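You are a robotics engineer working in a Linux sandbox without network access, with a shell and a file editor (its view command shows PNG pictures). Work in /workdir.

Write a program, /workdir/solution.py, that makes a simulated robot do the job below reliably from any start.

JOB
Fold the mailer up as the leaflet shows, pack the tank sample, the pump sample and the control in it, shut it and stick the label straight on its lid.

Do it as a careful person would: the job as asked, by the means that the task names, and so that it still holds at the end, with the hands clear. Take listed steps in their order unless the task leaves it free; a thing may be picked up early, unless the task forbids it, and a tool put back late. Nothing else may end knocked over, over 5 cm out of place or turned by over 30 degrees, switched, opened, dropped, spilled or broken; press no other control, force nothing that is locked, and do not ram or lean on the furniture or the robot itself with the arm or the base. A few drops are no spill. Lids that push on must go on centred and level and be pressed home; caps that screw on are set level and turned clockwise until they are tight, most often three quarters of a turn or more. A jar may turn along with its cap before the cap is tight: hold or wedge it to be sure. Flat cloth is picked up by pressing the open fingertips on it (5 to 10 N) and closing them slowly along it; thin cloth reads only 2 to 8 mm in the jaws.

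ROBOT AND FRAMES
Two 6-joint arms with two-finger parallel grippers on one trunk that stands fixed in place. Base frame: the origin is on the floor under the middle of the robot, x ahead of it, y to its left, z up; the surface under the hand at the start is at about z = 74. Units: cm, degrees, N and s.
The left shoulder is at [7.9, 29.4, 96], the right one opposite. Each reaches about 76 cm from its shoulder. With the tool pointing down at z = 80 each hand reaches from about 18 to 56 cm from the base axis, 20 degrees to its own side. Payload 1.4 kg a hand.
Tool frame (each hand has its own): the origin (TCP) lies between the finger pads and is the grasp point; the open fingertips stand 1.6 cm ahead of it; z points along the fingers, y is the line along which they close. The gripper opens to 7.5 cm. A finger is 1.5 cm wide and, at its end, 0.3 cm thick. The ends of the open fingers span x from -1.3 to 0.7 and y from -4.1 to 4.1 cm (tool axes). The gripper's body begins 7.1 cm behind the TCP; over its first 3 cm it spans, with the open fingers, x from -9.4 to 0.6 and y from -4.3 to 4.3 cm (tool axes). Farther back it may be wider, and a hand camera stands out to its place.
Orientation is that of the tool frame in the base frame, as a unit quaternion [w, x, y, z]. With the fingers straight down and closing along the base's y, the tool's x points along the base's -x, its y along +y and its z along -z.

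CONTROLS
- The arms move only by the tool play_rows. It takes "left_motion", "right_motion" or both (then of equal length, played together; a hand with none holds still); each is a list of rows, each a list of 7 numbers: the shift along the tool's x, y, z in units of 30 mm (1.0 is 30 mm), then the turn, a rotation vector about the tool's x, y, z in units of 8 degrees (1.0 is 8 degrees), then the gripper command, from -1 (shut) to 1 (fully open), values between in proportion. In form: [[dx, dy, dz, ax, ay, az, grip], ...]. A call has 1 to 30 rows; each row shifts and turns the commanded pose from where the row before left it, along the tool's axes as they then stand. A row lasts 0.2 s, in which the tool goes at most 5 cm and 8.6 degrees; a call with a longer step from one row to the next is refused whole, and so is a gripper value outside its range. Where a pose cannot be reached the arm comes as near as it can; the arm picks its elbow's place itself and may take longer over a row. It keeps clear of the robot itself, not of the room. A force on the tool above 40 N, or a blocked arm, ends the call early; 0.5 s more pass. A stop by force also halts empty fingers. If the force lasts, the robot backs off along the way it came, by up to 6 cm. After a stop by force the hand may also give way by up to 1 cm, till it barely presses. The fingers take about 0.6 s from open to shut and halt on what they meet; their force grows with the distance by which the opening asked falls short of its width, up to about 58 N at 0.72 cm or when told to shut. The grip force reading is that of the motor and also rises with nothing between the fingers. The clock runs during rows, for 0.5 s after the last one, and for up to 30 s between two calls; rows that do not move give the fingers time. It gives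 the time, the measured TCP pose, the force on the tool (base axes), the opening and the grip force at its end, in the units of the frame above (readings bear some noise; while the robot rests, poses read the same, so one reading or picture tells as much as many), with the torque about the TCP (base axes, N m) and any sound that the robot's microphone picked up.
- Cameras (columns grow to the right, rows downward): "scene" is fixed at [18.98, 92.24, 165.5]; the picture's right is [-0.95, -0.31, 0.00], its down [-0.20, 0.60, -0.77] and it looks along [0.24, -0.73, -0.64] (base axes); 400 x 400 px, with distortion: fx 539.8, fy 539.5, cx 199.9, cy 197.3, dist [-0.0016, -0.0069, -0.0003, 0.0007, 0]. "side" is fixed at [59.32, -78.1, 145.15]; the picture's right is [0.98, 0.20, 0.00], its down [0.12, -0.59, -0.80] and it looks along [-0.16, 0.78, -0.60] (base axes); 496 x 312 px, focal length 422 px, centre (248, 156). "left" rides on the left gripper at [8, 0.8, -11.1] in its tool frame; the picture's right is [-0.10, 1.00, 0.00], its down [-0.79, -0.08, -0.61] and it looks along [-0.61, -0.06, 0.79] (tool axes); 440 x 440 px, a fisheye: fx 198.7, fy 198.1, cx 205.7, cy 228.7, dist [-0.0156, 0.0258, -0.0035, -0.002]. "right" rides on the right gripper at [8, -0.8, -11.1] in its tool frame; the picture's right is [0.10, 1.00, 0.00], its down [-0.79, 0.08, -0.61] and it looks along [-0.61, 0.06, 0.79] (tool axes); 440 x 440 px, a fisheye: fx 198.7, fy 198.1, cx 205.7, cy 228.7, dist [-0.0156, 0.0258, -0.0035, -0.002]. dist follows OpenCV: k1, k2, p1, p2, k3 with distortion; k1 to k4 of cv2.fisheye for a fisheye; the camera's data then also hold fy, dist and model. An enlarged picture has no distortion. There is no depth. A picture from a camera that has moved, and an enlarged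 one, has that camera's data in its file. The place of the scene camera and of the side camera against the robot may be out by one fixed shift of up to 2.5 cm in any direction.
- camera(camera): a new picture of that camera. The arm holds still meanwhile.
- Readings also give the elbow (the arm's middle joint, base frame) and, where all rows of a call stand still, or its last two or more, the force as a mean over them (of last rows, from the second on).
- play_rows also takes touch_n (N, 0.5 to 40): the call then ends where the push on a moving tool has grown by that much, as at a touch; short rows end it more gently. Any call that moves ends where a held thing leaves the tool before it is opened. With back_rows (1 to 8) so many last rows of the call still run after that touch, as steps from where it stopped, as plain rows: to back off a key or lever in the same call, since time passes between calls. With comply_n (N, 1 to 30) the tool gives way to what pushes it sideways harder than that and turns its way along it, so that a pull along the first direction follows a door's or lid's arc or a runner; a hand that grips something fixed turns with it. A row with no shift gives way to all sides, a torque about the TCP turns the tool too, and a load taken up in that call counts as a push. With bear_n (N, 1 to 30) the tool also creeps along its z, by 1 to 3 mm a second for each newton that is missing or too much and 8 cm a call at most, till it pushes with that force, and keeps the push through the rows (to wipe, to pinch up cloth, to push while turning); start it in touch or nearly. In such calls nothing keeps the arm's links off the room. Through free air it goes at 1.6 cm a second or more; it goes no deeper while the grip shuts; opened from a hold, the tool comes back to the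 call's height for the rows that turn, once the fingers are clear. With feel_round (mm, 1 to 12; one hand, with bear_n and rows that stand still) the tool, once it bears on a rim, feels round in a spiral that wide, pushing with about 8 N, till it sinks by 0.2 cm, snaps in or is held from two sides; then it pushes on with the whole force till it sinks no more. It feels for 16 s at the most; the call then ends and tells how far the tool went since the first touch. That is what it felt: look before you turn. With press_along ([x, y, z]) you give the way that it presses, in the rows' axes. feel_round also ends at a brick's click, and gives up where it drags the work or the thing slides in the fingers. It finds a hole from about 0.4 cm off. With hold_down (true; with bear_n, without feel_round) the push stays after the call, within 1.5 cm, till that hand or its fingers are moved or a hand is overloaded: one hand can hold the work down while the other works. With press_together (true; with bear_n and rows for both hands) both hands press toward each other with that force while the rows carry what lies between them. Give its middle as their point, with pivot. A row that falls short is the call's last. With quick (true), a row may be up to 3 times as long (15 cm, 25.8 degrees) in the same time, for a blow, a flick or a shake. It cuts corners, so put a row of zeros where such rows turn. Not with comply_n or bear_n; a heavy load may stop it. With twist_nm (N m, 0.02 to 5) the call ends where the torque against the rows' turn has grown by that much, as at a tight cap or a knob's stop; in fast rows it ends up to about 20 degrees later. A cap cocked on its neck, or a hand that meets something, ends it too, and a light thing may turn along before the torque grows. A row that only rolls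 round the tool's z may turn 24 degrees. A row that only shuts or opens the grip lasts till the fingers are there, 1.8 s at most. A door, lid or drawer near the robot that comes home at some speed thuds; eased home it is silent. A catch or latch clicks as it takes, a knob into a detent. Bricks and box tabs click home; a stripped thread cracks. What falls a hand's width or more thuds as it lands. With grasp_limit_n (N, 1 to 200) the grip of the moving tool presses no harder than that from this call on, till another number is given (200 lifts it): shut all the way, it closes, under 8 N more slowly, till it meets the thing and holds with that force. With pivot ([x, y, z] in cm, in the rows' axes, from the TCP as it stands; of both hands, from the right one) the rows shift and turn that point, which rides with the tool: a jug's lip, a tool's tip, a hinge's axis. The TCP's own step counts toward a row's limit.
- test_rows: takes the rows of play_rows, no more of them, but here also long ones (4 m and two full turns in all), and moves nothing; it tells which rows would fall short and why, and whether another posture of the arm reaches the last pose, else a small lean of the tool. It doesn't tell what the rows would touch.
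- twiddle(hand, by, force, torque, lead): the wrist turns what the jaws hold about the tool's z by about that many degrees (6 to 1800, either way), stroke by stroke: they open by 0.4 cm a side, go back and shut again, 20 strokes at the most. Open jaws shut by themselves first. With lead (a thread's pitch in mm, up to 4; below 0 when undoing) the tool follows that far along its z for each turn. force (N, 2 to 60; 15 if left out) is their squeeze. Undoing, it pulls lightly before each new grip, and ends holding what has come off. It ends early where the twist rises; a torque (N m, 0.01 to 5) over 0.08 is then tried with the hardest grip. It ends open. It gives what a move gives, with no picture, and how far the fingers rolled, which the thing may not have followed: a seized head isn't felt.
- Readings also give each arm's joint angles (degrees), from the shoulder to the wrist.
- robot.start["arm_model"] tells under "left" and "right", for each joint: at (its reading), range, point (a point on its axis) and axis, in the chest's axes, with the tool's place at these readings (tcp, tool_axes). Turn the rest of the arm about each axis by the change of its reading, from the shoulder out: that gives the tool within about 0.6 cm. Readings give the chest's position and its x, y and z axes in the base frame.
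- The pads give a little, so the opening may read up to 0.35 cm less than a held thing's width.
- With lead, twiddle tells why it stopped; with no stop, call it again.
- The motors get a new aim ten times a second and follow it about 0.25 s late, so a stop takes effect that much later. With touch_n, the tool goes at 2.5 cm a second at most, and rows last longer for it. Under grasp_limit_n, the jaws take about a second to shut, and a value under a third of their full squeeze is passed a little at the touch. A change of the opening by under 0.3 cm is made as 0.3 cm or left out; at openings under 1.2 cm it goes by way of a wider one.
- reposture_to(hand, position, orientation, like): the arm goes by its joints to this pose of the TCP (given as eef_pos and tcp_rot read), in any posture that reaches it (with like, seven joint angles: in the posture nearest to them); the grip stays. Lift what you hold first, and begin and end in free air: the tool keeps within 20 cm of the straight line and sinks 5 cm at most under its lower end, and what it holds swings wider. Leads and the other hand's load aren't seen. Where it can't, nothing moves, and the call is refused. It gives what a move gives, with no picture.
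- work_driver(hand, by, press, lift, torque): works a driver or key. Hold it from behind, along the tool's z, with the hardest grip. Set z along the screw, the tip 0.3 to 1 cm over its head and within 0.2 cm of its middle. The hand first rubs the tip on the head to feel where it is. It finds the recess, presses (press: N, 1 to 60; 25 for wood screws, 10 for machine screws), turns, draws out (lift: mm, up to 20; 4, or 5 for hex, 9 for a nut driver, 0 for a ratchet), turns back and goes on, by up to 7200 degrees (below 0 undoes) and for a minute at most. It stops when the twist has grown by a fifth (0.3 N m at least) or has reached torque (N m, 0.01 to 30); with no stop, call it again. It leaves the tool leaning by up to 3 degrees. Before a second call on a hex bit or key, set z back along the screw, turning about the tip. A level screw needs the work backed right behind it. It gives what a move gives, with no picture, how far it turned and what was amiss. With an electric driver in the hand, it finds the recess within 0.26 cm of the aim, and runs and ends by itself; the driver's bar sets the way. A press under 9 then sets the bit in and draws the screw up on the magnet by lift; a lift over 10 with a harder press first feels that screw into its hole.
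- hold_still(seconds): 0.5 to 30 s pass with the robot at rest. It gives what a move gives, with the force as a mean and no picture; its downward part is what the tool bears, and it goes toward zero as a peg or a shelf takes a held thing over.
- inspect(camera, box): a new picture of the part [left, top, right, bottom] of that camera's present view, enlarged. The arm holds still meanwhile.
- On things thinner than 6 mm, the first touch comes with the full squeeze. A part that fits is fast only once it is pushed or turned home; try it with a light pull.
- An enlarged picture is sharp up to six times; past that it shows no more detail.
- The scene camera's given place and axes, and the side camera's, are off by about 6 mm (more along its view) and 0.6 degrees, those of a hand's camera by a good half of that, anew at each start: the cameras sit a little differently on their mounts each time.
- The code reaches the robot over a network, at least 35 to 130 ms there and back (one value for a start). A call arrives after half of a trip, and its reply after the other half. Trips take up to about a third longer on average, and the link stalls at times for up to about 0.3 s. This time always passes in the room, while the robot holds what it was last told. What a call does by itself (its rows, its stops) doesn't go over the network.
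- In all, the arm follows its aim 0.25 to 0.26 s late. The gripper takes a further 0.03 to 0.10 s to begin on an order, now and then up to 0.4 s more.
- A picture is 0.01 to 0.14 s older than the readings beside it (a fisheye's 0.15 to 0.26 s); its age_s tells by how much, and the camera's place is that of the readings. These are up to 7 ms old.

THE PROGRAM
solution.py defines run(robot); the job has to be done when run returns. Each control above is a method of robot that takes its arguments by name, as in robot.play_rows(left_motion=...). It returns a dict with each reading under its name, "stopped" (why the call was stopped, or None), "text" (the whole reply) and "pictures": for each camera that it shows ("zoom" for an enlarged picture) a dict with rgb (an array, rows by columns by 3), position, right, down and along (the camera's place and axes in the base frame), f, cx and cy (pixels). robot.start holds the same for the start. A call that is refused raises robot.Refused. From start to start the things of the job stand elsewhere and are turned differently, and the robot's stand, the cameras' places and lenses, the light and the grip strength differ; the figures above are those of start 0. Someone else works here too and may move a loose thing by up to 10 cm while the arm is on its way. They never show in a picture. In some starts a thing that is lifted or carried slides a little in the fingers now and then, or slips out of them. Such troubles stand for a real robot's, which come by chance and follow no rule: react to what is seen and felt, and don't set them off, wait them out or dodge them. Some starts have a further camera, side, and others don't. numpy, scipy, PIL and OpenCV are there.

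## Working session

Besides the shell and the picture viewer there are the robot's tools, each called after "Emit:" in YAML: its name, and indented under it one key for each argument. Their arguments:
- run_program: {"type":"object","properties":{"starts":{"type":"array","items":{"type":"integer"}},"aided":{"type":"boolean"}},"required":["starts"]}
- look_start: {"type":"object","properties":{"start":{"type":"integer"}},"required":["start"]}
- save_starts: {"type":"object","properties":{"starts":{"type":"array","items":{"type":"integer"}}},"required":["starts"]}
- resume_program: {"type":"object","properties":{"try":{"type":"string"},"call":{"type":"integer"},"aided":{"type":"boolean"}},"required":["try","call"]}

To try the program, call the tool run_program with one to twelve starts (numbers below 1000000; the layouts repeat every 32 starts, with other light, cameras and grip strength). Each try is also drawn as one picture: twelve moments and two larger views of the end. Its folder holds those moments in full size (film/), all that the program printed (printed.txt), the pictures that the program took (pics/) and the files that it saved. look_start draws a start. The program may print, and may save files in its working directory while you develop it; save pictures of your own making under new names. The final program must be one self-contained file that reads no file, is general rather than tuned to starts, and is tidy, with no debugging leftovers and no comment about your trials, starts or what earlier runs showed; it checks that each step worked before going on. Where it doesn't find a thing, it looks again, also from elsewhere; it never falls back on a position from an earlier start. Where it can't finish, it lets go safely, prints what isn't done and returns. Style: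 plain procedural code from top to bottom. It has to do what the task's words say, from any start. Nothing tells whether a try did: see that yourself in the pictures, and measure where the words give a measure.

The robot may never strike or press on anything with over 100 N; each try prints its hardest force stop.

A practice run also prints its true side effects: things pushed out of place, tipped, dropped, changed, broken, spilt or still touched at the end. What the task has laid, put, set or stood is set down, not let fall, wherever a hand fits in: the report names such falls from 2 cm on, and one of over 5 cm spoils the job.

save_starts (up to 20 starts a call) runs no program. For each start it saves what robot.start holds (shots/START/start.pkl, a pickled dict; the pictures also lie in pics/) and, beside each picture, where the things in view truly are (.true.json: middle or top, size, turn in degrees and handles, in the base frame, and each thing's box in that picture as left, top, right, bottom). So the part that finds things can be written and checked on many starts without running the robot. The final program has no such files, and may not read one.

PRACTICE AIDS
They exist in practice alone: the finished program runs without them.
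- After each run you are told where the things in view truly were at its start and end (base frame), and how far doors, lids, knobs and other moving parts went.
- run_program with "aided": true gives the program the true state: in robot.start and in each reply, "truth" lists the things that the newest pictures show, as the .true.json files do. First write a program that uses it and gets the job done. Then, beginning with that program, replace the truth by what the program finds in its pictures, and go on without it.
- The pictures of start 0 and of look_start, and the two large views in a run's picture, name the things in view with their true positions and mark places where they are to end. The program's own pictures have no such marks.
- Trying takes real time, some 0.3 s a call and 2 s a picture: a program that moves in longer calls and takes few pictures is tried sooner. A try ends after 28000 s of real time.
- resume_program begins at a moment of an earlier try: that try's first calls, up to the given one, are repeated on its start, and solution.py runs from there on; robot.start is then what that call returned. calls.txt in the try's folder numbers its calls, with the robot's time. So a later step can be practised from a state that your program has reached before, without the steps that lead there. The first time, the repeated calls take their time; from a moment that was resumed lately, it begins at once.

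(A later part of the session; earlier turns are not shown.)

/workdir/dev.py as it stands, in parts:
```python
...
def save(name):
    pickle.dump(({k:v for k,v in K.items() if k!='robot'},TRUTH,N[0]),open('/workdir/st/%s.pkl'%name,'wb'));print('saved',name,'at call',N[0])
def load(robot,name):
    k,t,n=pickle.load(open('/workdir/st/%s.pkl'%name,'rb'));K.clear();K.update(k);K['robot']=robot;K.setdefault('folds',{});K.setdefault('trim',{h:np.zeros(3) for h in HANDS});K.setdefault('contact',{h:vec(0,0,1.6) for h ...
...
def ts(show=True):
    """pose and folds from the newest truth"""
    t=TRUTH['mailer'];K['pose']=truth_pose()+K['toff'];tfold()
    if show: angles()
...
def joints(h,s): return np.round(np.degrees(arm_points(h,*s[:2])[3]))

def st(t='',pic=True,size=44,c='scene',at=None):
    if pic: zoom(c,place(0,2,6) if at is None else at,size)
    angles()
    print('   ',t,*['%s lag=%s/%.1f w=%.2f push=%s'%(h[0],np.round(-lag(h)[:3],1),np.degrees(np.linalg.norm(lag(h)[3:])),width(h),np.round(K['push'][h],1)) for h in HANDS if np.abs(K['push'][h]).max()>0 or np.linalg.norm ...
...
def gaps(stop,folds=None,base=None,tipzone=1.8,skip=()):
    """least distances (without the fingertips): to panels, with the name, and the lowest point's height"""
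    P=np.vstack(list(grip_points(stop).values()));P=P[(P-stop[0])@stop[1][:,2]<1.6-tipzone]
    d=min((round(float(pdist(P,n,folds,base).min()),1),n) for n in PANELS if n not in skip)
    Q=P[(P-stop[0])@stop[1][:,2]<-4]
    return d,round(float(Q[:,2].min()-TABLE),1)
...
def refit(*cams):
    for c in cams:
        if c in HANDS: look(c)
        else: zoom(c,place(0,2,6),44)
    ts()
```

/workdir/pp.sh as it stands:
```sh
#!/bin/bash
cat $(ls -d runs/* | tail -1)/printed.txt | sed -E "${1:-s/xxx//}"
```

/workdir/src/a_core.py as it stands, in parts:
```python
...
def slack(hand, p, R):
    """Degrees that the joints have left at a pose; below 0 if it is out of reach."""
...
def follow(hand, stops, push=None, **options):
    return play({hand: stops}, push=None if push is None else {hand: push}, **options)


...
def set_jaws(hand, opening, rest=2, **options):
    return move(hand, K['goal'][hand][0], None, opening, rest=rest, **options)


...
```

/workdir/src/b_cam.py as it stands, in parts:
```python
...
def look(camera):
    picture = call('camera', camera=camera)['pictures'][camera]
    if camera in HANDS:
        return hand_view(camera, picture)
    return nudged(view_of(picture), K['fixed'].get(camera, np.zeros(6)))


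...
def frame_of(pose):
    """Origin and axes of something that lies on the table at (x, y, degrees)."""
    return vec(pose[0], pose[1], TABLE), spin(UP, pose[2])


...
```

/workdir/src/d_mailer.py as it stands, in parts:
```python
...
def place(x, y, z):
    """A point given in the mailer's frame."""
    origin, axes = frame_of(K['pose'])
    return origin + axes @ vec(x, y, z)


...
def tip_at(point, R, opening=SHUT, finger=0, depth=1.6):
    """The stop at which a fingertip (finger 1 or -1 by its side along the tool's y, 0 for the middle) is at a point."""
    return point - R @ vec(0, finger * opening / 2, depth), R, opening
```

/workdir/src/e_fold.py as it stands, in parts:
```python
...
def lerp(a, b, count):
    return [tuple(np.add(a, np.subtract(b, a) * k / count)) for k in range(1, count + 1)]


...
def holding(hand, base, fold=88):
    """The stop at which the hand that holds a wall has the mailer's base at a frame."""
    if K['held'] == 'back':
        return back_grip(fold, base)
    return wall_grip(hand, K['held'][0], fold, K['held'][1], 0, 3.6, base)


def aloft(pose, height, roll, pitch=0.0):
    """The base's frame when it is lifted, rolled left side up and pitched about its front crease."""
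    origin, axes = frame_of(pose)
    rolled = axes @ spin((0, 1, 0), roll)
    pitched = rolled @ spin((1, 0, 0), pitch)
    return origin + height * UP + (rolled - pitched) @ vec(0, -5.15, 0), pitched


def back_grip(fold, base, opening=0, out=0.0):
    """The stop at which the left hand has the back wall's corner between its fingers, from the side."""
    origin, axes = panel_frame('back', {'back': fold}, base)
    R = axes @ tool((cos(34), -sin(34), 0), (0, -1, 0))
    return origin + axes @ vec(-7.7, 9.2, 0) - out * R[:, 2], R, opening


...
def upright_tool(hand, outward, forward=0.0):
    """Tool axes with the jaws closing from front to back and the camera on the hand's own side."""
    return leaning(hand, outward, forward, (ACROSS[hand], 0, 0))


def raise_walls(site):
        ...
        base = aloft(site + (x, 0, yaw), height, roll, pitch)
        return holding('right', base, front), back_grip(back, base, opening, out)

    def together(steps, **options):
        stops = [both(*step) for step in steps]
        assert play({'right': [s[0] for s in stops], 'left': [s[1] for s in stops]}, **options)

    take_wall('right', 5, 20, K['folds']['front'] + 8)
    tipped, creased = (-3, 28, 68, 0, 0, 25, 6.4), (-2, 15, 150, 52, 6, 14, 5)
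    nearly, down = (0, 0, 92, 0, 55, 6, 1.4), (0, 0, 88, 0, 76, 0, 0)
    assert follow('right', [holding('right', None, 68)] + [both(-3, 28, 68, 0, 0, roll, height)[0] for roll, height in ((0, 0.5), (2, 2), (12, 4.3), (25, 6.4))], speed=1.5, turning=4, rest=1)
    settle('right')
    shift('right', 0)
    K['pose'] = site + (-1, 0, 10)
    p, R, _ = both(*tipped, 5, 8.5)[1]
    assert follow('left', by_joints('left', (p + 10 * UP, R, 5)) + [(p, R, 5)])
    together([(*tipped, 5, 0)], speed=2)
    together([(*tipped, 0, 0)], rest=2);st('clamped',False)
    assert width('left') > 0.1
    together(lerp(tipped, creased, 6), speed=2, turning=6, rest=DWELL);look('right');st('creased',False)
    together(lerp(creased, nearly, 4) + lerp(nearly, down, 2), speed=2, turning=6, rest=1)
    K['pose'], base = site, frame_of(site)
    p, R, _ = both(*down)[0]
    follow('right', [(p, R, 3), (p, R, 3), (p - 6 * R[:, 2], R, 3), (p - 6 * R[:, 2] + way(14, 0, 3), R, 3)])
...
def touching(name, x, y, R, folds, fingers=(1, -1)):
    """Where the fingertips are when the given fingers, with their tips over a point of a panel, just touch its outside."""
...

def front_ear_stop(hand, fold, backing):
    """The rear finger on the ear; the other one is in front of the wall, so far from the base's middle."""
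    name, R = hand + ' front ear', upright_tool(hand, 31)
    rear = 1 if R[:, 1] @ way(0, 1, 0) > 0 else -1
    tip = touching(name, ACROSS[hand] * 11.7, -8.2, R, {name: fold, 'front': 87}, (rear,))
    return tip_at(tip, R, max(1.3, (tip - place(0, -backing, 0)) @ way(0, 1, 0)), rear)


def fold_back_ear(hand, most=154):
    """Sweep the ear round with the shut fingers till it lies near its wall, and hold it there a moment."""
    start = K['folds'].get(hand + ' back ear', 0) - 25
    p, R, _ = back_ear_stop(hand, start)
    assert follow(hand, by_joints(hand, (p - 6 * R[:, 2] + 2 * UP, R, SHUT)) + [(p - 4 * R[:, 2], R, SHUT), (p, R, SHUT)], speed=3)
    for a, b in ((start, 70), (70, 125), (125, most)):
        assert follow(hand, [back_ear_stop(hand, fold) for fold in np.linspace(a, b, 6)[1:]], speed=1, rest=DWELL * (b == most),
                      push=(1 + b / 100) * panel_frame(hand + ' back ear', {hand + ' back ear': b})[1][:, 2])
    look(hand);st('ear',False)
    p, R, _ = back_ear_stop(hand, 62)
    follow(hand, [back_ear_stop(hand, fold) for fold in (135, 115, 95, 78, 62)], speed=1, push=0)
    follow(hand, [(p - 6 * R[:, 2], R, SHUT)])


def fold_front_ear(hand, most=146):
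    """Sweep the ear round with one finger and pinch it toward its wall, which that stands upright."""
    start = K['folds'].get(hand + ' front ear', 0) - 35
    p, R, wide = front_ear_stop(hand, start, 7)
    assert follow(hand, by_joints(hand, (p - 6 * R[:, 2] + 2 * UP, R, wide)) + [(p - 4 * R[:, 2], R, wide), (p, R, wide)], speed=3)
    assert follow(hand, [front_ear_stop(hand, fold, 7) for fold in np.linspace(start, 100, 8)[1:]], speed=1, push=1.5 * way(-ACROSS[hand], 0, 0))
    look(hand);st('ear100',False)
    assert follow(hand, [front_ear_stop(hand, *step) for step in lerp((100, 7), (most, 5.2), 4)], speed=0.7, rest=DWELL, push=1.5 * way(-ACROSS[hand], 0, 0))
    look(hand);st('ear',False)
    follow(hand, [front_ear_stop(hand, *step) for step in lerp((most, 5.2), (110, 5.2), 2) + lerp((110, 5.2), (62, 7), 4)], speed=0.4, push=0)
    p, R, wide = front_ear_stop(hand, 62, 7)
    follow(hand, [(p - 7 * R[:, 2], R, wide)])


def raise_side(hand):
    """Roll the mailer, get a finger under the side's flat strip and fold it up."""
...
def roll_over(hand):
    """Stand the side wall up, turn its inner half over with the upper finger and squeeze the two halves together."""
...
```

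```bash
cd /workdir; cat > t.py <<'E'
from dev import *
import itertools
load(None,'pried');K['held']=(5,20);site=vec(41.5,-2,-90);K['pose']=site
def both(site,x, yaw, front, pitch, back, roll, height, opening=0, out=0):
    base = aloft(site + (x, 0, yaw), height, roll, pitch)
    return holding('right', base, front), back_grip(back, base, opening, out),base,{'front':front,'back':back}
res=[]
for x,yaw,roll in itertools.product((-3,-1,1),(20,28,36,44),(20,25,32)):
    m=[]
    for dy in(-5,0,6):
        s=site+(0,dy,0);t=(x,yaw,68,0,0,roll,6.4)
        r,l,_,_=both(s,*t);_,a,_,_=both(s,*t,5,8.5)
        m.append([slack('right',*r[:2]),slack('left',*l[:2]),slack('left',*a[:2]),slack('left',a[0]+4*UP,a[1])])
    res.append((np.min(m),x,yaw,roll,np.round(np.min(m,0)),np.round(m[1]),joints('left',a)))
for r in sorted(res,key=lambda r:-r[0])[:10]: print(r)
print([r for r in res if r[1:4]==(-3,28,25)])
E
python3 t.py | sed 's/np.float64//g; s/array//g'
```

```text
((3.2986323045430304), 1, 20, 20, ([28, 3, 6, 5]), ([29, 4, 6, 5]), ([-7, 82, 25, 82, 27, -38]))
((1.1813251879155677), -3, 36, 25, ([1, 10, 10, 4]), ([16, 11, 11, 11]), ([-12, 58, 75, 78, 24, -20]))
((0.5864708791735688), -3, 36, 20, ([4, 6, 6, 1]), ([18, 7, 7, 7]), ([-13, 61, 74, 82, 20, -29]))
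((0.3787629040825836), -1, 36, 25, ([0, 10, 6, 1]), ([14, 11, 11, 11]), ([-12, 62, 67, 82, 23, -19]))
((0.0), -3, 20, 20, ([18, 0, 0, 0]), ([20, 7, 0, 0]), ([-7, 82, 25, 86, 27, -42]))
((0.0), -3, 20, 25, ([18, 0, 0, 0]), ([19, 10, 0, 0]), ([-6, 80, 25, 86, 30, -34]))
((0.0), -3, 28, 20, ([19, 6, 0, 0]), ([27, 6, 3, 0]), ([-10, 81, 32, 88, 24, -38]))
((0.0), -3, 28, 25, ([16, 10, 0, 0]), ([27, 10, 6, 0]), ([-9, 74, 42, 88, 27, -29]))
((0.0), -3, 28, 32, ([12, 16, 0, 0]), ([26, 16, 6, 0]), ([-7, 70, 44, 88, 31, -19]))
((0.0), -3, 36, 32, ([0, 16, 11, 5]), ([12, 16, 16, 16]), ([-10, 54, 75, 77, 28, -9]))
[((0.0), -3, 28, 25, ([16, 10, 0, 0]), ([27, 10, 6, 0]), ([-9, 74, 42, 88, 27, -29]))]
```

```bash
cd /workdir; sed -i 's/tool((cos(34), -sin(34), 0)/tool((cos(28), -sin(28), 0)/; s/vec(-7.7, 9.2, 0) - out/vec(-7.7, 10, 0) - out/' src/e_fold.py; python3 t.py | sed 's/np.float64//g; s/array//g'; cat >> t.py <<'E'
print()
for b in(88,115,130):
    l=back_grip(b,frame_of(site));f={'front':80,'back':b}
    print('   over',b,round(slack('left',*l[:2])),gaps(l,f,skip=('back','left back ear','lid','left wing','tuck')))
E
python3 t.py | tail -3
```

```text
((4.461911559380056), -3, 36, 20, ([4, 8, 7, 7]), ([18, 11, 7, 7]), ([-15, 53, 87, 64, 19, -17]))
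((3.4999686094343514), -1, 36, 20, ([3, 8, 7, 7]), ([16, 11, 7, 7]), ([-14, 56, 81, 66, 19, -15]))
((2.652187017515426), 1, 36, 20, ([3, 8, 7, 7]), ([14, 11, 7, 7]), ([-13, 60, 73, 68, 19, -13]))
((1.1813251879155677), -3, 36, 25, ([1, 12, 12, 12]), ([16, 15, 12, 12]), ([-13, 50, 88, 62, 23, -9]))
((0.3787629040825836), -1, 36, 25, ([0, 12, 12, 12]), ([14, 14, 12, 12]), ([-13, 53, 81, 64, 23, -8]))
((0.0), -3, 28, 20, ([19, 7, 0, 0]), ([27, 8, 8, 8]), ([-12, 67, 61, 88, 22, -29]))
((0.0), -3, 28, 25, ([16, 12, 4, 0]), ([27, 12, 12, 12]), ([-11, 63, 63, 84, 25, -21]))
((0.0), -3, 28, 32, ([12, 18, 6, 0]), ([26, 18, 18, 16]), ([-9, 59, 62, 82, 30, -11]))
((0.0), -3, 36, 32, ([0, 18, 18, 18]), ([12, 20, 18, 18]), ([-11, 46, 86, 62, 29, -1]))
((0.0), -3, 44, 20, ([0, 10, 8, 8]), ([4, 16, 9, 9]), ([-17, 42, 109, 38, 18, -1]))
[((0.0), -3, 28, 25, ([16, 12, 4, 0]), ([27, 12, 12, 12]), ([-11, 63, 63, 84, 25, -21]))]
   over 88 21 ((1.7, 'left inner'), 1.9)
   over 115 29 ((1.3, 'left inner'), 1.5)
   over 130 29 ((0.8, 'left inner'), 1.1)
```

```bash
cd /workdir; sed -i 's/tipped, creased = (-3, 28, 68, 0, 0, 25, 6.4)/tipped, creased = (-3, 31, 68, 0, 0, 26, 6.6)/; s/both(-3, 28, 68, 0, 0, roll, height)\[0\] for roll, height in ((0, 0.5), (2, 2), (12, 4.3), (25, 6.4))/both(-3, 31, 68, 0, 0, roll, height)[0] for roll, height in ((0, 0.5), (2, 2), (12, 4.3), (26, 6.6))/; s/(p + 10 \* UP, R, 5)) + \[(p, R, 5)\]/(p + 6 * UP, R, 5)) + [(p, R, 5)]/' src/e_fold.py; grep -n "tipped" src/e_fold.py | head -3
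```

```text
147:    tipped, creased = (-3, 31, 68, 0, 0, 26, 6.6), (-2, 15, 150, 52, 6, 14, 5)
153:    p, R, _ = both(*tipped, 5, 8.5)[1]
155:    together([(*tipped, 5, 0)], speed=2)
```

Emit:
resume_program:
  try: "030_start29"
  call: 58
  aided: true

```text
start 29: the program crashed; ended at 173 s after 37 calls; force stops 0; side effects: lab box back is still touched; lab box left dust is still touched; lab box left back ear is still touched; picture: runs/080_start29/film.png
truly, at the start (base frame, cm): mailer middle [39.6, -6.9, 74.1], turned -90.0 degrees; tank sample middle [58.1, 24.5, 75.7], turned -67.0 degrees; mailer inside top [40.0, -6.9, 74.3], turned -90.0 degrees; pump sample middle [47.1, 17.0, 75.7], turned -46.0 degrees; control middle [58.3, 9.7, 75.7], turned 124.0 degrees; label middle [48.1, -35.8, 81.5], turned -74.0 degrees; mailer right outer wall middle [39.6, -18.6, 74.1], turned to -0.0 degrees (shut 90.0, open 0.0); mailer right front ear middle [31.7, -17.6, 74.1], turned to -0.0 degrees (shut 90.0, open 0.0); mailer right wall top middle [39.6, -21.9, 74.1], turned to -0.0 degrees (shut 90.0, open 0.0); red lead middle [38.4, 56.0, 74.2]; mailer right inner wall middle [39.6, -25.0, 74.1], turned to -0.0 degrees (shut 90.0, open 0.0); white lead middle [38.4, 44.0, 74.2]; mailer front wall middle [31.6, -6.9, 74.1], turned to 0.0 degrees (shut 90.0, open 0.0); mailer right back ear middle [47.5, -17.6, 74.1], turned to 0.0 degrees (shut 90.0, open 0.0); mailer back wall middle [47.7, -6.9, 74.1], turned to -0.0 degrees (shut 90.0, open 0.0); red plug middle [50.4, 53.8, 74.6], turned -90.0 degrees
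truly, at the end (base frame, cm): mailer middle [43.2, -4.2, 74.2], turned -87.0 degrees; tank sample middle [58.1, 24.5, 75.7], turned -67.0 degrees; mailer inside top [43.6, -4.2, 74.3], turned -87.0 degrees; pump sample middle [42.6, 19.8, 75.7], turned -82.0 degrees; control middle [54.9, 17.6, 75.7], turned 72.0 degrees; label middle [48.1, -35.8, 81.5], turned -74.0 degrees; mailer left back ear middle [48.0, 6.8, 76.9], turned to -3.5 degrees (shut 90.0, open 0.0); mailer left lid wing middle [48.0, 5.9, 85.0], turned to -1.6 degrees (shut 90.0, open 0.0); mailer left outer wall middle [42.7, 7.5, 74.2], turned to 0.2 degrees (shut 90.0, open 0.0); mailer right front ear middle [38.3, -15.2, 76.9], turned to 0.9 degrees (shut 90.0, open 0.0); mailer left wall top middle [42.5, 10.8, 74.2], turned to 0.1 degrees (shut 90.0, open 0.0); mailer back wall middle [48.4, -3.9, 77.1], turned to 89.6 degrees (shut 90.0, open 0.0); mailer lid middle [48.5, -3.9, 84.9], turned to 0.1 degrees (shut 90.0, open 0.0); mailer left front ear middle [37.1, 6.3, 76.9], turned to -0.9 degrees (shut 90.0, open 0.0); mailer left inner wall middle [42.3, 13.9, 74.2], turned to -0.1 degrees (shut 90.0, open 0.0); mailer right wall top middle [44.0, -19.2, 74.2], turned to 1.1 degrees (shut 90.0, open 0.0)
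truly, parts that move: mailer right outer wall turns from 90 (shut) to 0 (open) degrees: -0 at the start, -0.5 to 2.6 on the way, 0 at the end; mailer right front ear turns from 90 (shut) to 0 (open) degrees: -0 at the start, -6.6 to 8.8 on the way, 0.9 at the end; mailer right wall top turns from 90 (shut) to 0 (open) degrees: -0 at the start, -0.1 to 11.4 on the way, 1.1 at the end; mailer right inner wall turns from 90 (shut) to 0 (open) degrees: -0 at the start, -0 to 9.2 on the way, 1.2 at the end; mailer front wall turns from 90 (shut) to 0 (open) degrees: 0 at the start, 0 to 139.3 on the way, 106.1 at the end; mailer right back ear turns from 90 (shut) to 0 (open) degrees: 0 at the start, -0.4 to 145.2 on the way, 84.1 at the end; mailer back wall turns from 90 (shut) to 0 (open) degrees: -0 at the start, -1.2 to 129.8 on the way, 89.6 at the end; mailer left front ear turns from 90 (shut) to 0 (open) degrees: 0 at the start, -1 to 0 on the way, -0.9 at the end
139 back=16 Louter=-2 Lbackear=3 Llidwing=2
    creased l lag=[1 0.9 -0.2]/1.8 w=0.23 push=[0 0 0 0 0 0] r lag=[-0.8 -0.4 -0.1]/1.4 w=0.23 push=[0 0 0 0 0 0]
   T#75 [41.9, -4.2, 74.2] -91.0 0 Rfrontear=-1 ~Rwalltop=1 ~Rinner=1 front=81 back=130 Lfrontear=-1 Rlidwing=1
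    over l lag=[-0.7 -0.8 0.4]/3.0 w=0.23 push=[-2.5 0 -5 0 0 0] r lag=[0.1 0.1 -0.1]/0.1 w=3.00 push=[0 0 0 0 0 0]
   T#78 [42.4, -4.4, 74.1] -90.0 0 Rfrontear=-1 ~Rwalltop=1 Rinner=1 ~front=81 back=90 Lfrontear=-1 ~Rlidwing=1
   T#78 [42.4, -4.4, 74.1] -90.0 0 Rfrontear=-1 ~Rwalltop=1 Rinner=1 ~front=81 back=90 Lfrontear=-1 ~Rlidwing=1
    held l lag=[0.1 -0.8 0.6]/2.5 w=0.23 push=[0 0 -8 0 0 0] r lag=[0 0.1 -0.1]/0.1 w=3.00 push=[0 0 0 0 0 0]
saved forked at call 79
   T#84 [42.8, -4.4, 74.2] -88.0 0 Rfrontear=-1 Rwalltop=1 ~Rinner=1 ~front=81 Rbackear=145 back=89 ~Lfrontear=-1 Lbackear=-3 Rlidwing=-3 Llidwing=-1
    ear l lag=[0.2 -0.6 0.6]/2.3 w=0.23 push=[0 0 -8 0 0 0] r lag=[0.5 -0.5 0.1]/1.6 w=0.00 push=[2.3 1.1 0 0 0 0]
   T#87 [42.7, -4.4, 74.2] -88.0 0 Rfrontear=-1 Rwalltop=1 Rinner=1 ~front=81 Rbackear=84 ~back=89 ~Lfrontear=-1 Lbackear=-2 Rlidwing=-1
   T#90 [43.0, -4.2, 74.2] -88.0 0 Rfrontear=8 Rwalltop=1 ~Rinner=1 ~front=81 Rbackear=84 back=89 Lbackear=-2 ~Rlidwing=-1 Llidwing=-1
    ear100 l lag=[0.3 -0.5 0.6]/2.2 w=0.23 push=[0 0 -8 0 0 0] r lag=[-2.2 -1 -0.4]/5.5 w=4.95 push=[0 1.5 0 0 0 0]
   T#92 [43.2, -4.2, 74.2] -87.0 0 Rfrontear=2 ~Rwalltop=1 ~Rinner=1 front=106 Rbackear=84 back=89 Lbackear=-3 ~Rlidwing=-1 Llidwing=-2
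    ear l lag=[0.3 -0.4 0.6]/2.3 w=0.23 push=[0 0 -8 0 0 0] r lag=[-1.2 -0.4 -0.2]/2.7 w=2.08 push=[0 1.5 0 0 0 0]
   T#95 [43.3, -4.2, 74.2] -87.0 0 Rwalltop=1 ~Rinner=1 ~front=106 ~Rbackear=84 back=90 Lbackear=-4 ~Rlidwing=-1 Llidwing=-2
   T#95 [43.3, -4.2, 74.2] -87.0 0 Rwalltop=1 ~Rinner=1 ~front=106 ~Rbackear=84 back=90 Lbackear=-4 ~Rlidwing=-1 Llidwing=-2
    ears l lag=[0.4 -0.5 0.6]/2.1 w=0.23 push=[0 0 -8 0 0 0] r lag=[-0.2 0.2 -0.3]/0.9 w=4.19 push=[0 0 0 0 0 0]
saved earsR2 at call 95
Traceback (most recent call last):
  File "solution.py", line 12, in run
    assert K['folds']['right back ear']>70 and K['folds']['right front ear']>70
           ^^^^^^^^^^^^^^^^^^^^^^^^^^^^^^^^^^^^^^^^^^^^^^^^^^^^^^^^^^^^^^^^^^^^
AssertionError
```

```bash
cd /workdir; ./pp.sh | head -30
```

```text
   T#59 [42.6, -6.8, 74.2] -90.0 0 front=51
   T#67 [39.9, -2.7, 80.2] -60.0 24 Router=3 Rwalltop=11 ~Rinner=9 front=69 back=-1 Lbackear=4 lid=-1 Llidwing=1
    clamped l lag=[0.6 0.7 -0.1]/1.1 w=0.23 push=[0 0 0 0 0 0] r lag=[0 -0.5 -0.4]/1.9 w=0.20 push=[0 0 0 0 0 0]
   T#70 [38.8, -3.8, 82.3] -76.0 43 Rfrontear=-7 Rwalltop=1 ~Rinner=9 front=139 back=16 Louter=-2 Lbackear=3 Llidwing=2
    creased l lag=[1 0.9 -0.2]/1.8 w=0.23 push=[0 0 0 0 0 0] r lag=[-0.8 -0.4 -0.1]/1.4 w=0.23 push=[0 0 0 0 0 0]
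   T#75 [41.9, -4.2, 74.2] -91.0 0 Rfrontear=-1 ~Rwalltop=1 ~Rinner=1 front=81 back=130 Lfrontear=-1 Rlidwing=1
    over l lag=[-0.7 -0.8 0.4]/3.0 w=0.23 push=[-2.5 0 -5 0 0 0] r lag=[0.1 0.1 -0.1]/0.1 w=3.00 push=[0 0 0 0 0 0]
   T#78 [42.4, -4.4, 74.1] -90.0 0 Rfrontear=-1 ~Rwalltop=1 Rinner=1 ~front=81 back=90 Lfrontear=-1 ~Rlidwing=1
   T#78 [42.4, -4.4, 74.1] -90.0 0 Rfrontear=-1 ~Rwalltop=1 Rinner=1 ~front=81 back=90 Lfrontear=-1 ~Rlidwing=1
    held l lag=[0.1 -0.8 0.6]/2.5 w=0.23 push=[0 0 -8 0 0 0] r lag=[0 0.1 -0.1]/0.1 w=3.00 push=[0 0 0 0 0 0]
saved forked at call 79
   T#84 [42.8, -4.4, 74.2] -88.0 0 Rfrontear=-1 Rwalltop=1 ~Rinner=1 ~front=81 Rbackear=145 back=89 ~Lfrontear=-1 Lbackear=-3 Rlidwing=-3 Llidwing=-1
    ear l lag=[0.2 -0.6 0.6]/2.3 w=0.23 push=[0 0 -8 0 0 0] r lag=[0.5 -0.5 0.1]/1.6 w=0.00 push=[2.3 1.1 0 0 0 0]
   T#87 [42.7, -4.4, 74.2] -88.0 0 Rfrontear=-1 Rwalltop=1 Rinner=1 ~front=81 Rbackear=84 ~back=89 ~Lfrontear=-1 Lbackear=-2 Rlidwing=-1
   T#90 [43.0, -4.2, 74.2] -88.0 0 Rfrontear=8 Rwalltop=1 ~Rinner=1 ~front=81 Rbackear=84 back=89 Lbackear=-2 ~Rlidwing=-1 Llidwing=-1
    ear100 l lag=[0.3 -0.5 0.6]/2.2 w=0.23 push=[0 0 -8 0 0 0] r lag=[-2.2 -1 -0.4]/5.5 w=4.95 push=[0 1.5 0 0 0 0]
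   T#92 [43.2, -4.2, 74.2] -87.0 0 Rfrontear=2 ~Rwalltop=1 ~Rinner=1 front=106 Rbackear=84 back=89 Lbackear=-3 ~Rlidwing=-1 Llidwing=-2
    ear l lag=[0.3 -0.4 0.6]/2.3 w=0.23 push=[0 0 -8 0 0 0] r lag=[-1.2 -0.4 -0.2]/2.7 w=2.08 push=[0 1.5 0 0 0 0]
   T#95 [43.3, -4.2, 74.2] -87.0 0 Rwalltop=1 ~Rinner=1 ~front=106 ~Rbackear=84 back=90 Lbackear=-4 ~Rlidwing=-1 Llidwing=-2
   T#95 [43.3, -4.2, 74.2] -87.0 0 Rwalltop=1 ~Rinner=1 ~front=106 ~Rbackear=84 back=90 Lbackear=-4 ~Rlidwing=-1 Llidwing=-2
    ears l lag=[0.4 -0.5 0.6]/2.1 w=0.23 push=[0 0 -8 0 0 0] r lag=[-0.2 0.2 -0.3]/0.9 w=4.19 push=[0 0 0 0 0 0]
saved earsR2 at call 95
Traceback (most recent call last):
  File "solution.py", line 12, in run
    assert K['folds']['right back ear']>70 and K['folds']['right front ear']>70
           ^^^^^^^^^^^^^^^^^^^^^^^^^^^^^^^^^^^^^^^^^^^^^^^^^^^^^^^^^^^^^^^^^^^^
```

```bash
cd /workdir; python3 - <<'E'
s=open('src/e_fold.py').read()
a=s.index("def front_ear_stop");b=s.index("def fold_back_ear")
s=s[:a]+'''def front_ear_stop(hand, fold, backing):
    """The rear finger is low on the ear, so that the wall stays up. Past 50 degrees the other one goes in front of the wall."""
    name, R = hand + ' front ear', upright_tool(hand, 31, np.interp(fold, (20, 80), (20, 0)))
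    rear = 1 if R[:, 1] @ way(0, 1, 0) > 0 else -1
    tip = touching(name, ACROSS[hand] * 12.0, -6.9, R, {name: fold, 'front': 87}, (rear,))
    return tip_at(tip, R, max(SHUT, (tip - place(0, -backing, 0)) @ way(0, 1, 0) * np.interp(fold, (50, 80), (0, 1))), rear)


'''+s[b:]
s=s.replace('''for fold in np.linspace(start, 100, 8)[1:]], speed=1, push=1.5 * way(-ACROSS[hand], 0, 0))
    look(hand);st('ear100',False)''','''for fold in np.linspace(start, 50, 5)[1:]], speed=1, push=1.5 * way(0, 1, 0))
    look(hand);st('ear50',False)
    assert follow(hand, [front_ear_stop(hand, fold, 7) for fold in (65, 80, 100)], speed=1, push=1.5 * way(-ACROSS[hand], 0, 0), rest=1)
    look(hand);st('ear100',False)''')
s=s.replace("lerp((110, 5.2), (62, 7), 4)], speed=0.4, push=0)\n    p, R, wide = front_ear_stop(hand, 62, 7)\n    follow(hand, [(p - 7 * R[:, 2], R, wide)])",
"lerp((110, 5.2), (80, 7), 3)], speed=0.4, push=0)\n    p, R, wide = front_ear_stop(hand, 80, 7)\n    p = p + way(ACROSS[hand], 0, 0)\n    follow(hand, [(p, R, wide), (p - 8 * R[:, 2], R, wide)])")
open('src/e_fold.py','w').write(s)
E
cat > t.py <<'E'
from dev import *
load(None,'forked');K['folds']={'front':87,'back':88,'right back ear':85};o,M=frame_of(K['pose'])
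for f,b in((-35,7),(0,7),(30,7),(50,7),(65,7),(80,7),(100,7),(120,6.2),(146,5.2)):
    S=front_ear_stop('right',f,b);print('front',f,M.T@(S[0]+1.6*S[1][:,2]-o),round(S[2],1),round(slack('right',*S[:2])),gaps(S,skip=('right front ear',),tipzone=0))
E
python3 t.py
cat > solution.py <<'E'
import sys; sys.path.insert(0,'/workdir')
from dev import *
def run(robot):
    load(robot,'forked')
    fold_back_ear('right');refit('right');save('bearR2')
    fold_front_ear('right');refit('right');st('ears',False)
    save('earsR2')
    assert K['folds']['right back ear']>70 and K['folds']['right front ear']>70
    raise_side('right');ts()
    save('raisedR2')
    roll_over('right')
    set_jaws('right',0.5,push=-8*UP);look('right');st('squeezed',False)
    set_jaws('right',2.5,push=0);look('right');st('open',False)
E
```

```text
front -35 [10.71 -8.23 1.73] 0.1 8 ((3.1, 'right outer'), 5.5)
front 0 [12 -5.71 1.86] 0.1 13 ((1.3, 'right outer'), 5.6)
front 30 [11.78 -3.96 1.96] 0.1 20 ((1.4, 'right outer'), 5.9)
front 50 [11.42 -3.16 2] 0.1 29 ((1.3, 'right outer'), 6.2)
front 65 [10.95 -3.63 1.94] 2.2 34 ((1.1, 'front'), 6.3)
front 80 [10.15 -4.48 2.07] 5.0 38 ((1.5, 'front'), 6.6)
front 100 [8.83 -4.31 2.09] 5.4 39 ((1.4, 'front'), 6.6)
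front 120 [7.4 -4 2.08] 4.4 40 ((0.6, 'front'), 6.6)
front 146 [5.84 -4.03 2.02] 2.3 42 ((0.0, 'front'), 6.6)
```

Emit:
resume_program:
  try: "080_start29"
  call: 79
  aided: true

```text
start 29: the program crashed; ended at 175 s after 19 calls; force stops 0; side effects: lab box back is still touched; lab box left dust is still touched; lab box left back ear is still touched; picture: runs/081_start29/film.png
truly, at the start (base frame, cm): mailer middle [39.6, -6.9, 74.1], turned -90.0 degrees; tank sample middle [58.1, 24.5, 75.7], turned -67.0 degrees; mailer inside top [40.0, -6.9, 74.3], turned -90.0 degrees; pump sample middle [47.1, 17.0, 75.7], turned -46.0 degrees; control middle [58.3, 9.7, 75.7], turned 124.0 degrees; label middle [48.1, -35.8, 81.5], turned -74.0 degrees; mailer right outer wall middle [39.6, -18.6, 74.1], turned to -0.0 degrees (shut 90.0, open 0.0); mailer right front ear middle [31.7, -17.6, 74.1], turned to -0.0 degrees (shut 90.0, open 0.0); mailer right wall top middle [39.6, -21.9, 74.1], turned to -0.0 degrees (shut 90.0, open 0.0); red lead middle [38.4, 56.0, 74.2]; mailer right inner wall middle [39.6, -25.0, 74.1], turned to -0.0 degrees (shut 90.0, open 0.0); white lead middle [38.4, 44.0, 74.2]; mailer front wall middle [31.6, -6.9, 74.1], turned to 0.0 degrees (shut 90.0, open 0.0); mailer right back ear middle [47.5, -17.6, 74.1], turned to 0.0 degrees (shut 90.0, open 0.0); mailer back wall middle [47.7, -6.9, 74.1], turned to -0.0 degrees (shut 90.0, open 0.0); red plug middle [50.4, 53.8, 74.6], turned -90.0 degrees
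truly, at the end (base frame, cm): mailer middle [44.5, -3.4, 74.2], turned -87.0 degrees; tank sample middle [58.1, 24.5, 75.7], turned -67.0 degrees; mailer inside top [44.9, -3.3, 74.3], turned -87.0 degrees; pump sample middle [42.6, 19.8, 75.7], turned -82.0 degrees; control middle [54.9, 17.6, 75.7], turned 72.0 degrees; label middle [48.1, -35.8, 81.5], turned -74.0 degrees; mailer left back ear middle [49.0, 7.7, 76.9], turned to -2.8 degrees (shut 90.0, open 0.0); mailer left lid wing middle [48.8, 6.7, 85.0], turned to -1.8 degrees (shut 90.0, open 0.0); mailer left outer wall middle [43.8, 8.4, 74.2], turned to 0.3 degrees (shut 90.0, open 0.0); mailer right front ear middle [40.1, -14.3, 77.0], turned to 14.3 degrees (shut 90.0, open 0.0); mailer back wall middle [49.5, -3.1, 77.1], turned to 91.6 degrees (shut 90.0, open 0.0); mailer lid middle [49.3, -3.1, 84.9], turned to 0.2 degrees (shut 90.0, open 0.0); mailer left front ear middle [38.2, 7.0, 76.9], turned to -0.9 degrees (shut 90.0, open 0.0); mailer left inner wall middle [43.4, 14.7, 74.2], turned to -0.1 degrees (shut 90.0, open 0.0); mailer right inner wall middle [45.6, -21.5, 74.3], turned to 1.2 degrees (shut 90.0, open 0.0); mailer right wall top middle [45.4, -18.3, 74.2], turned to 1.3 degrees (shut 90.0, open 0.0)
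truly, parts that move: mailer right outer wall turns from 90 (shut) to 0 (open) degrees: -0 at the start, -0.7 to 2.6 on the way, -0.7 at the end; mailer right front ear turns from 90 (shut) to 0 (open) degrees: -0 at the start, -6.6 to 32.7 on the way, 14.3 at the end; mailer right wall top turns from 90 (shut) to 0 (open) degrees: -0 at the start, -0.1 to 11.4 on the way, 1.3 at the end; mailer right inner wall turns from 90 (shut) to 0 (open) degrees: -0 at the start, -0 to 9.2 on the way, 1.2 at the end; mailer front wall turns from 90 (shut) to 0 (open) degrees: 0 at the start, 0 to 139.3 on the way, 80.7 at the end; mailer right back ear turns from 90 (shut) to 0 (open) degrees: 0 at the start, -0.4 to 145.7 on the way, 84.5 at the end; mailer back wall turns from 90 (shut) to 0 (open) degrees: -0 at the start, -1.2 to 129.8 on the way, 91.6 at the end; mailer left front ear turns from 90 (shut) to 0 (open) degrees: 0 at the start, -1 to 0 on the way, -0.9 at the end
   T#84 [42.8, -4.5, 74.2] -88.0 0 Rfrontear=-1 Rwalltop=1 ~Rinner=1 ~front=81 Rbackear=146 back=89 ~Lfrontear=-1 Lbackear=-3 Rlidwing=-3 Llidwing=-1
    ear l lag=[0.2 -0.6 0.6]/2.2 w=0.23 push=[0 0 -8 0 0 0] r lag=[0.5 -0.5 0.1]/1.8 w=0.00 push=[2.3 1.1 0 0 0 0]
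   T#87 [42.8, -4.4, 74.2] -88.0 0 Rfrontear=-1 Rwalltop=1 Rinner=1 ~front=81 Rbackear=84 ~back=89 ~Lfrontear=-1 Lbackear=-3 Rlidwing=-1
saved bearR2 at call 87
   T#90 [42.8, -4.4, 74.2] -88.0 1 Rfrontear=30 Rwalltop=1 Rinner=1 ~front=81 Rbackear=84 back=90 ~Lfrontear=-1 Lbackear=-3 ~Rlidwing=-1 Llidwing=-1
    ear50 l lag=[0.2 -0.6 0.6]/2.1 w=0.23 push=[0 0 -8 0 0 0] r lag=[-0.7 -0.3 -0.3]/1.4 w=0.00 push=[1.5 0 0 0 0 0]
   T#92 [44.2, -3.4, 74.2] -87.0 0 Rfrontear=33 Rwalltop=1 Rinner=1 ~front=81 ~Rbackear=84 back=92 Lbackear=-2 ~Rlidwing=-1
    ear100 l lag=[1.1 0.2 0.6]/3.4 w=0.23 push=[0 0 -8 0 0 0] r lag=[-1.5 -1.5 -0.1]/4.9 w=5.35 push=[0 1.5 0 0 0 0]
   T#95 [44.5, -2.9, 74.2] -89.0 0 Rfrontear=15 Rwalltop=1 Rinner=1 ~front=81 Rbackear=84 back=92 ~Rlidwing=-1
    ear l lag=[1.5 0.6 0.6]/4.2 w=0.23 push=[0 0 -8 0 0 0] r lag=[-1 -2.2 -0.2]/5.4 w=2.31 push=[0 1.5 0 0 0 0]
   T#98 [44.5, -3.4, 74.2] -87.0 0 Rfrontear=14 Rwalltop=1 Rinner=1 ~front=81 ~Rbackear=84 back=92 Lbackear=-3 ~Rlidwing=-1 Llidwing=-2
   T#98 [44.5, -3.4, 74.2] -87.0 0 Rfrontear=14 Rwalltop=1 Rinner=1 ~front=81 ~Rbackear=84 back=92 Lbackear=-3 ~Rlidwing=-1 Llidwing=-2
    ears l lag=[1.2 0.3 0.6]/3.6 w=0.23 push=[0 0 -8 0 0 0] r lag=[-0.1 0.1 -0.2]/0.8 w=5.02 push=[0 0 0 0 0 0]
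saved earsR2 at call 98
Traceback (most recent call last):
  File "solution.py", line 8, in run
    assert K['folds']['right back ear']>70 and K['folds']['right front ear']>70
           ^^^^^^^^^^^^^^^^^^^^^^^^^^^^^^^^^^^^^^^^^^^^^^^^^^^^^^^^^^^^^^^^^^^^
AssertionError
```

```bash
cd /workdir; ./pp.sh | head -19
```

```text
   T#84 [42.8, -4.5, 74.2] -88.0 0 Rfrontear=-1 Rwalltop=1 ~Rinner=1 ~front=81 Rbackear=146 back=89 ~Lfrontear=-1 Lbackear=-3 Rlidwing=-3 Llidwing=-1
    ear l lag=[0.2 -0.6 0.6]/2.2 w=0.23 push=[0 0 -8 0 0 0] r lag=[0.5 -0.5 0.1]/1.8 w=0.00 push=[2.3 1.1 0 0 0 0]
   T#87 [42.8, -4.4, 74.2] -88.0 0 Rfrontear=-1 Rwalltop=1 Rinner=1 ~front=81 Rbackear=84 ~back=89 ~Lfrontear=-1 Lbackear=-3 Rlidwing=-1
saved bearR2 at call 87
   T#90 [42.8, -4.4, 74.2] -88.0 1 Rfrontear=30 Rwalltop=1 Rinner=1 ~front=81 Rbackear=84 back=90 ~Lfrontear=-1 Lbackear=-3 ~Rlidwing=-1 Llidwing=-1
    ear50 l lag=[0.2 -0.6 0.6]/2.1 w=0.23 push=[0 0 -8 0 0 0] r lag=[-0.7 -0.3 -0.3]/1.4 w=0.00 push=[1.5 0 0 0 0 0]
   T#92 [44.2, -3.4, 74.2] -87.0 0 Rfrontear=33 Rwalltop=1 Rinner=1 ~front=81 ~Rbackear=84 back=92 Lbackear=-2 ~Rlidwing=-1
    ear100 l lag=[1.1 0.2 0.6]/3.4 w=0.23 push=[0 0 -8 0 0 0] r lag=[-1.5 -1.5 -0.1]/4.9 w=5.35 push=[0 1.5 0 0 0 0]
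   T#95 [44.5, -2.9, 74.2] -89.0 0 Rfrontear=15 Rwalltop=1 Rinner=1 ~front=81 Rbackear=84 back=92 ~Rlidwing=-1
    ear l lag=[1.5 0.6 0.6]/4.2 w=0.23 push=[0 0 -8 0 0 0] r lag=[-1 -2.2 -0.2]/5.4 w=2.31 push=[0 1.5 0 0 0 0]
   T#98 [44.5, -3.4, 74.2] -87.0 0 Rfrontear=14 Rwalltop=1 Rinner=1 ~front=81 ~Rbackear=84 back=92 Lbackear=-3 ~Rlidwing=-1 Llidwing=-2
   T#98 [44.5, -3.4, 74.2] -87.0 0 Rfrontear=14 Rwalltop=1 Rinner=1 ~front=81 ~Rbackear=84 back=92 Lbackear=-3 ~Rlidwing=-1 Llidwing=-2
    ears l lag=[1.2 0.3 0.6]/3.6 w=0.23 push=[0 0 -8 0 0 0] r lag=[-0.1 0.1 -0.2]/0.8 w=5.02 push=[0 0 0 0 0 0]
saved earsR2 at call 98
Traceback (most recent call last):
```

```bash
cd /workdir; python3 - <<'E'
s=open('src/e_fold.py').read()
s=s.replace("upright_tool(hand, 31, np.interp(fold, (20, 80), (20, 0)))","upright_tool(hand, np.interp(fold, (0, 30, 90, 140), (36, 45, 45, 31)), np.interp(fold, (50, 100), (20, 0)))")
s=s.replace("tip = touching(name, ACROSS[hand] * 12.0, -6.9, R,","tip = touching(name, ACROSS[hand] * np.interp(fold, (20, 80, 140), (12.4, 11.2, 11.7)), -6.8, R,")
s=s.replace("np.interp(fold, (50, 80), (0, 1))","np.interp(fold, (75, 100), (0, 1))")
s=s.replace("np.linspace(start, 50, 5)[1:]], speed=1, push=1.5 * way(0, 1, 0))","np.linspace(start, 50, 5)[1:]], speed=1, push=way(-ACROSS[hand], 0.5, 0))")
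s=s.replace("for fold in (65, 80, 100)], speed=1, push=1.5","for fold in (62, 75, 88, 100)], speed=1, push=2")
s=s.replace("look(hand);st('ear50',False)","st('ear50',c='side',size=30)")
s=s.replace("lerp((110, 5.2), (80, 7), 3)], speed=0.4, push=0)\n    p, R, wide = front_ear_stop(hand, 80, 7)\n    p = p + way(ACROSS[hand], 0, 0)","lerp((110, 5.2), (100, 7), 3)], speed=0.4, push=0)\n    p, R, wide = front_ear_stop(hand, 100, 7)\n    p = p + way(2 * ACROSS[hand], 0, 0)")
open('src/e_fold.py','w').write(s)
E
sed -i 's/(65,7),(80,7),(100,7)/(62,7),(75,7),(88,7),(100,7)/' t.py; python3 t.py; ls shots/29/pics | grep png; sed -i "s/st('ear50',c='side',size=30)/st('ear50',size=30)/" src/e_fold.py
sed -i "s/load(robot,'forked')/load(robot,'bearR2')/; /fold_back_ear/d" solution.py
```

```text
front -35 [11.13 -8.32 1.62] 0.1 6 ((3.1, 'right outer'), 5.1)
front 0 [12.4 -5.72 1.76] 0.1 11 ((1.2, 'right outer'), 5.3)
front 30 [11.91 -3.78 1.86] 0.1 16 ((1.1, 'right outer'), 4.2)
front 50 [11 -3.06 1.9] 0.1 17 ((1.2, 'right outer'), 4.2)
front 62 [10.41 -2.82 1.92] 0.1 23 ((1.2, 'right outer'), 4.1)
front 75 [9.76 -2.7 1.93] 0.1 28 ((1.1, 'right outer'), 4.1)
front 88 [9.12 -3.65 1.84] 2.4 31 ((0.3, 'front'), 4.0)
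front 100 [8.52 -4.65 1.95] 4.7 34 ((1.2, 'base'), 4.8)
front 120 [7.49 -4.24 1.95] 3.9 37 ((0.6, 'front'), 6.1)
front 146 [6.1 -4.1 1.91] 2.2 41 ((0.0, 'front'), 6.5)
000_left.png
000_right.png
000_scene.png
000_side.png
```

Emit:
resume_program:
  try: "081_start29"
  call: 87
  aided: true

```text
start 29: the program ran to its end; ended at 212 s after 38 calls; force stops 2, the hardest at 40 N; side effects: lab box right front ear is still touched; lab box back is still touched; lab box left dust is still touched; lab box left back ear is still touched; picture: runs/082_start29/film.png
truly, at the start (base frame, cm): mailer middle [39.6, -6.9, 74.1], turned -90.0 degrees; tank sample middle [58.1, 24.5, 75.7], turned -67.0 degrees; mailer inside top [40.0, -6.9, 74.3], turned -90.0 degrees; pump sample middle [47.1, 17.0, 75.7], turned -46.0 degrees; control middle [58.3, 9.7, 75.7], turned 124.0 degrees; label middle [48.1, -35.8, 81.5], turned -74.0 degrees; mailer right outer wall middle [39.6, -18.6, 74.1], turned to -0.0 degrees (shut 90.0, open 0.0); mailer right front ear middle [31.7, -17.6, 74.1], turned to -0.0 degrees (shut 90.0, open 0.0); mailer right wall top middle [39.6, -21.9, 74.1], turned to -0.0 degrees (shut 90.0, open 0.0); red lead middle [38.4, 56.0, 74.2]; mailer right inner wall middle [39.6, -25.0, 74.1], turned to -0.0 degrees (shut 90.0, open 0.0); white lead middle [38.4, 44.0, 74.2]; mailer front wall middle [31.6, -6.9, 74.1], turned to 0.0 degrees (shut 90.0, open 0.0); mailer right back ear middle [47.5, -17.6, 74.1], turned to 0.0 degrees (shut 90.0, open 0.0); mailer back wall middle [47.7, -6.9, 74.1], turned to -0.0 degrees (shut 90.0, open 0.0); red plug middle [50.4, 53.8, 74.6], turned -90.0 degrees
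truly, at the end (base frame, cm): mailer middle [43.0, -6.0, 74.2], turned -89.0 degrees; tank sample middle [58.1, 24.5, 75.7], turned -67.0 degrees; mailer inside top [43.4, -6.0, 74.3], turned -89.0 degrees; pump sample middle [42.6, 19.8, 75.7], turned -82.0 degrees; control middle [54.9, 17.6, 75.7], turned 72.0 degrees; label middle [48.1, -35.2, 81.5], turned -77.0 degrees; mailer right front ear middle [39.6, -14.8, 77.3], turned to 84.5 degrees (shut 90.0, open 0.0); mailer left back ear middle [48.1, 4.8, 76.9], turned to 1.4 degrees (shut 90.0, open 0.0); mailer right back ear middle [46.2, -14.6, 77.1], turned to 84.4 degrees (shut 90.0, open 0.0); mailer right outer wall middle [43.2, -17.7, 74.2], turned to 0.0 degrees (shut 90.0, open 0.0); mailer left lid wing middle [48.6, 3.9, 85.0], turned to 0.6 degrees (shut 90.0, open 0.0); mailer right wall top middle [43.2, -21.0, 74.2], turned to 1.0 degrees (shut 90.0, open 0.0); mailer left outer wall middle [42.8, 5.8, 74.2], turned to 0.8 degrees (shut 90.0, open 0.0); mailer front wall middle [37.3, -6.1, 77.0], turned to 78.8 degrees (shut 90.0, open 0.0); mailer back wall middle [48.3, -5.9, 77.1], turned to 86.4 degrees (shut 90.0, open 0.0); mailer left wall top middle [42.7, 9.0, 74.2], turned to 1.2 degrees (shut 90.0, open 0.0)
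truly, parts that move: mailer right outer wall turns from 90 (shut) to 0 (open) degrees: -0 at the start, -0 to 0.4 on the way, 0 at the end; mailer right front ear turns from 90 (shut) to 0 (open) degrees: -0 at the start, -1.4 to 144.9 on the way, 84.5 at the end; mailer right wall top turns from 90 (shut) to 0 (open) degrees: -0 at the start, -0 to 1.1 on the way, 1 at the end; mailer right inner wall turns from 90 (shut) to 0 (open) degrees: -0 at the start, -0 to 1.2 on the way, 1.1 at the end; mailer front wall turns from 90 (shut) to 0 (open) degrees: 0 at the start, 0 to 89.2 on the way, 78.8 at the end; mailer right back ear turns from 90 (shut) to 0 (open) degrees: 0 at the start, -0.4 to 145.7 on the way, 84.4 at the end; mailer back wall turns from 90 (shut) to 0 (open) degrees: -0 at the start, -0 to 89.8 on the way, 86.4 at the end; mailer left back ear turns from 90 (shut) to 0 (open) degrees: -0.5 at the start, -3.3 to 4.7 on the way, 1.4 at the end
.1 0.5]/2.0 w=0.23 push=[0 0 -12 0 0 0] r lag=[-0.2 0.6 -0.5]/1.2 w=0.00 push=[0 3 0 0 0 0]
   T#110 [42.9, -6.0, 74.2] -89.0 0 ~Rfrontear=84 Rwalltop=1 Rinner=1 ~front=81 ~Rbackear=84 back=86 Lbackear=1 Lwalltop=1 ~Linner=2 lid=1 ~Rlidwing=-1 Llidwing=1
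    rest l lag=[0.3 -0.1 0.4]/1.9 w=0.23 push=[0 0 -12 0 0 0] r lag=[-0.1 1.2 2]/4.7 w=4.88 push=[0 0 0 0 0 0]
   T#110 [42.9, -6.0, 74.2] -89.0 0 ~Rfrontear=84 Rwalltop=1 Rinner=1 ~front=81 ~Rbackear=84 back=86 Lbackear=1 Lwalltop=1 ~Linner=2 lid=1 ~Rlidwing=-1 Llidwing=1
saved raisedR2 at call 110
   ! 111 stopped in row 8 (right hand): the force on the tool passed its limit at 40 N (the readings are from after the stop); the commanded pose is now the measured one
   T#113 [43.1, -6.1, 74.2] -88.0 0 Rfrontear=96 ~Rwalltop=1 ~Rinner=1 front=81 Rbackear=84 back=86 Lwalltop=1 ~Linner=2 Rlidwing=-1
    (50, 52) l lag=[0.4 -0.1 0.8]/2.5 w=0.23 push=[0 0 -12 0 0 0] r lag=[-0.8 0.4 -0.7]/2.1 w=5.41 push=[0 2.6 -3.1 0 0 0]
   T#115 [43.1, -6.1, 74.2] -88.0 0 Rfrontear=95 Rwalltop=1 ~Rinner=1 front=81 Rbackear=84 back=86 Lwalltop=1 ~Linner=2 ~Rlidwing=-1
    (90, 45) l lag=[0.4 -0.1 0.8]/2.5 w=0.23 push=[0 0 -12 0 0 0] r lag=[-0.8 -0.4 -1.2]/2.8 w=5.41 push=[0 0 -4 0 0 0]
   T#117 [43.1, -6.1, 74.1] -88.0 0 Rfrontear=86 Rwalltop=1 ~Rinner=1 front=80 Rbackear=84 back=86 Lwalltop=1 ~Linner=2 ~Rlidwing=-1
    125 l lag=[0.4 -0.1 0.8]/2.5 w=0.23 push=[0 0 -12 0 0 0] r lag=[-1.3 0 -1.5]/2.6 w=4.46 push=[0 0 -6.3 0 0 0]
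   T#119 [43.1, -6.1, 74.1] -88.0 0 Rfrontear=84 Rwalltop=1 ~Rinner=1 front=78 Rbackear=84 back=86 Lwalltop=1 ~Linner=2 ~Rlidwing=-1
    155 l lag=[0.4 -0.1 0.8]/2.5 w=0.23 push=[0 0 -12 0 0 0] r lag=[-1.7 -0.5 -1.4]/3.3 w=2.64 push=[0 0 -4.7 0 0 0]
   T#121 [43.0, -6.0, 74.2] -89.0 0 Rfrontear=91 Rwalltop=1 ~Rinner=1 front=78 Rbackear=84 back=86 Lwalltop=1 ~Linner=2 ~Rlidwing=-1
    180 l lag=[0.4 -0.1 0.8]/2.5 w=0.23 push=[0 0 -12 0 0 0] r lag=[-1.2 -0.4 -0.9]/2.5 w=0.99 push=[0 0 -3 0 0 0]
   T#123 [42.9, -6.0, 74.2] -89.0 0 Rfrontear=92 Rwalltop=1 ~Rinner=1 front=79 Rbackear=84 back=86 Lbackear=2 Lwalltop=1 ~Linner=2 ~Rlidwing=-1
    squeezed l lag=[0.5 -0.1 0.8]/2.4 w=0.23 push=[0 0 -12 0 0 0] r lag=[-1.4 -0.2 -1.1]/3.8 w=0.82 push=[0 0 -8 0 0 0]
   T#125 [43.0, -6.0, 74.2] -89.0 0 Rfrontear=84 Rwalltop=1 ~Rinner=1 front=79 Rbackear=84 back=86 Lbackear=1 Lwalltop=1 ~Linner=2 ~Rlidwing=-1
    open l lag=[0.5 -0.1 0.8]/2.4 w=0.23 push=[0 0 -12 0 0 0] r lag=[-0.4 0 -0.3]/0.6 w=2.54 push=[0 0 0 0 0 0]
```

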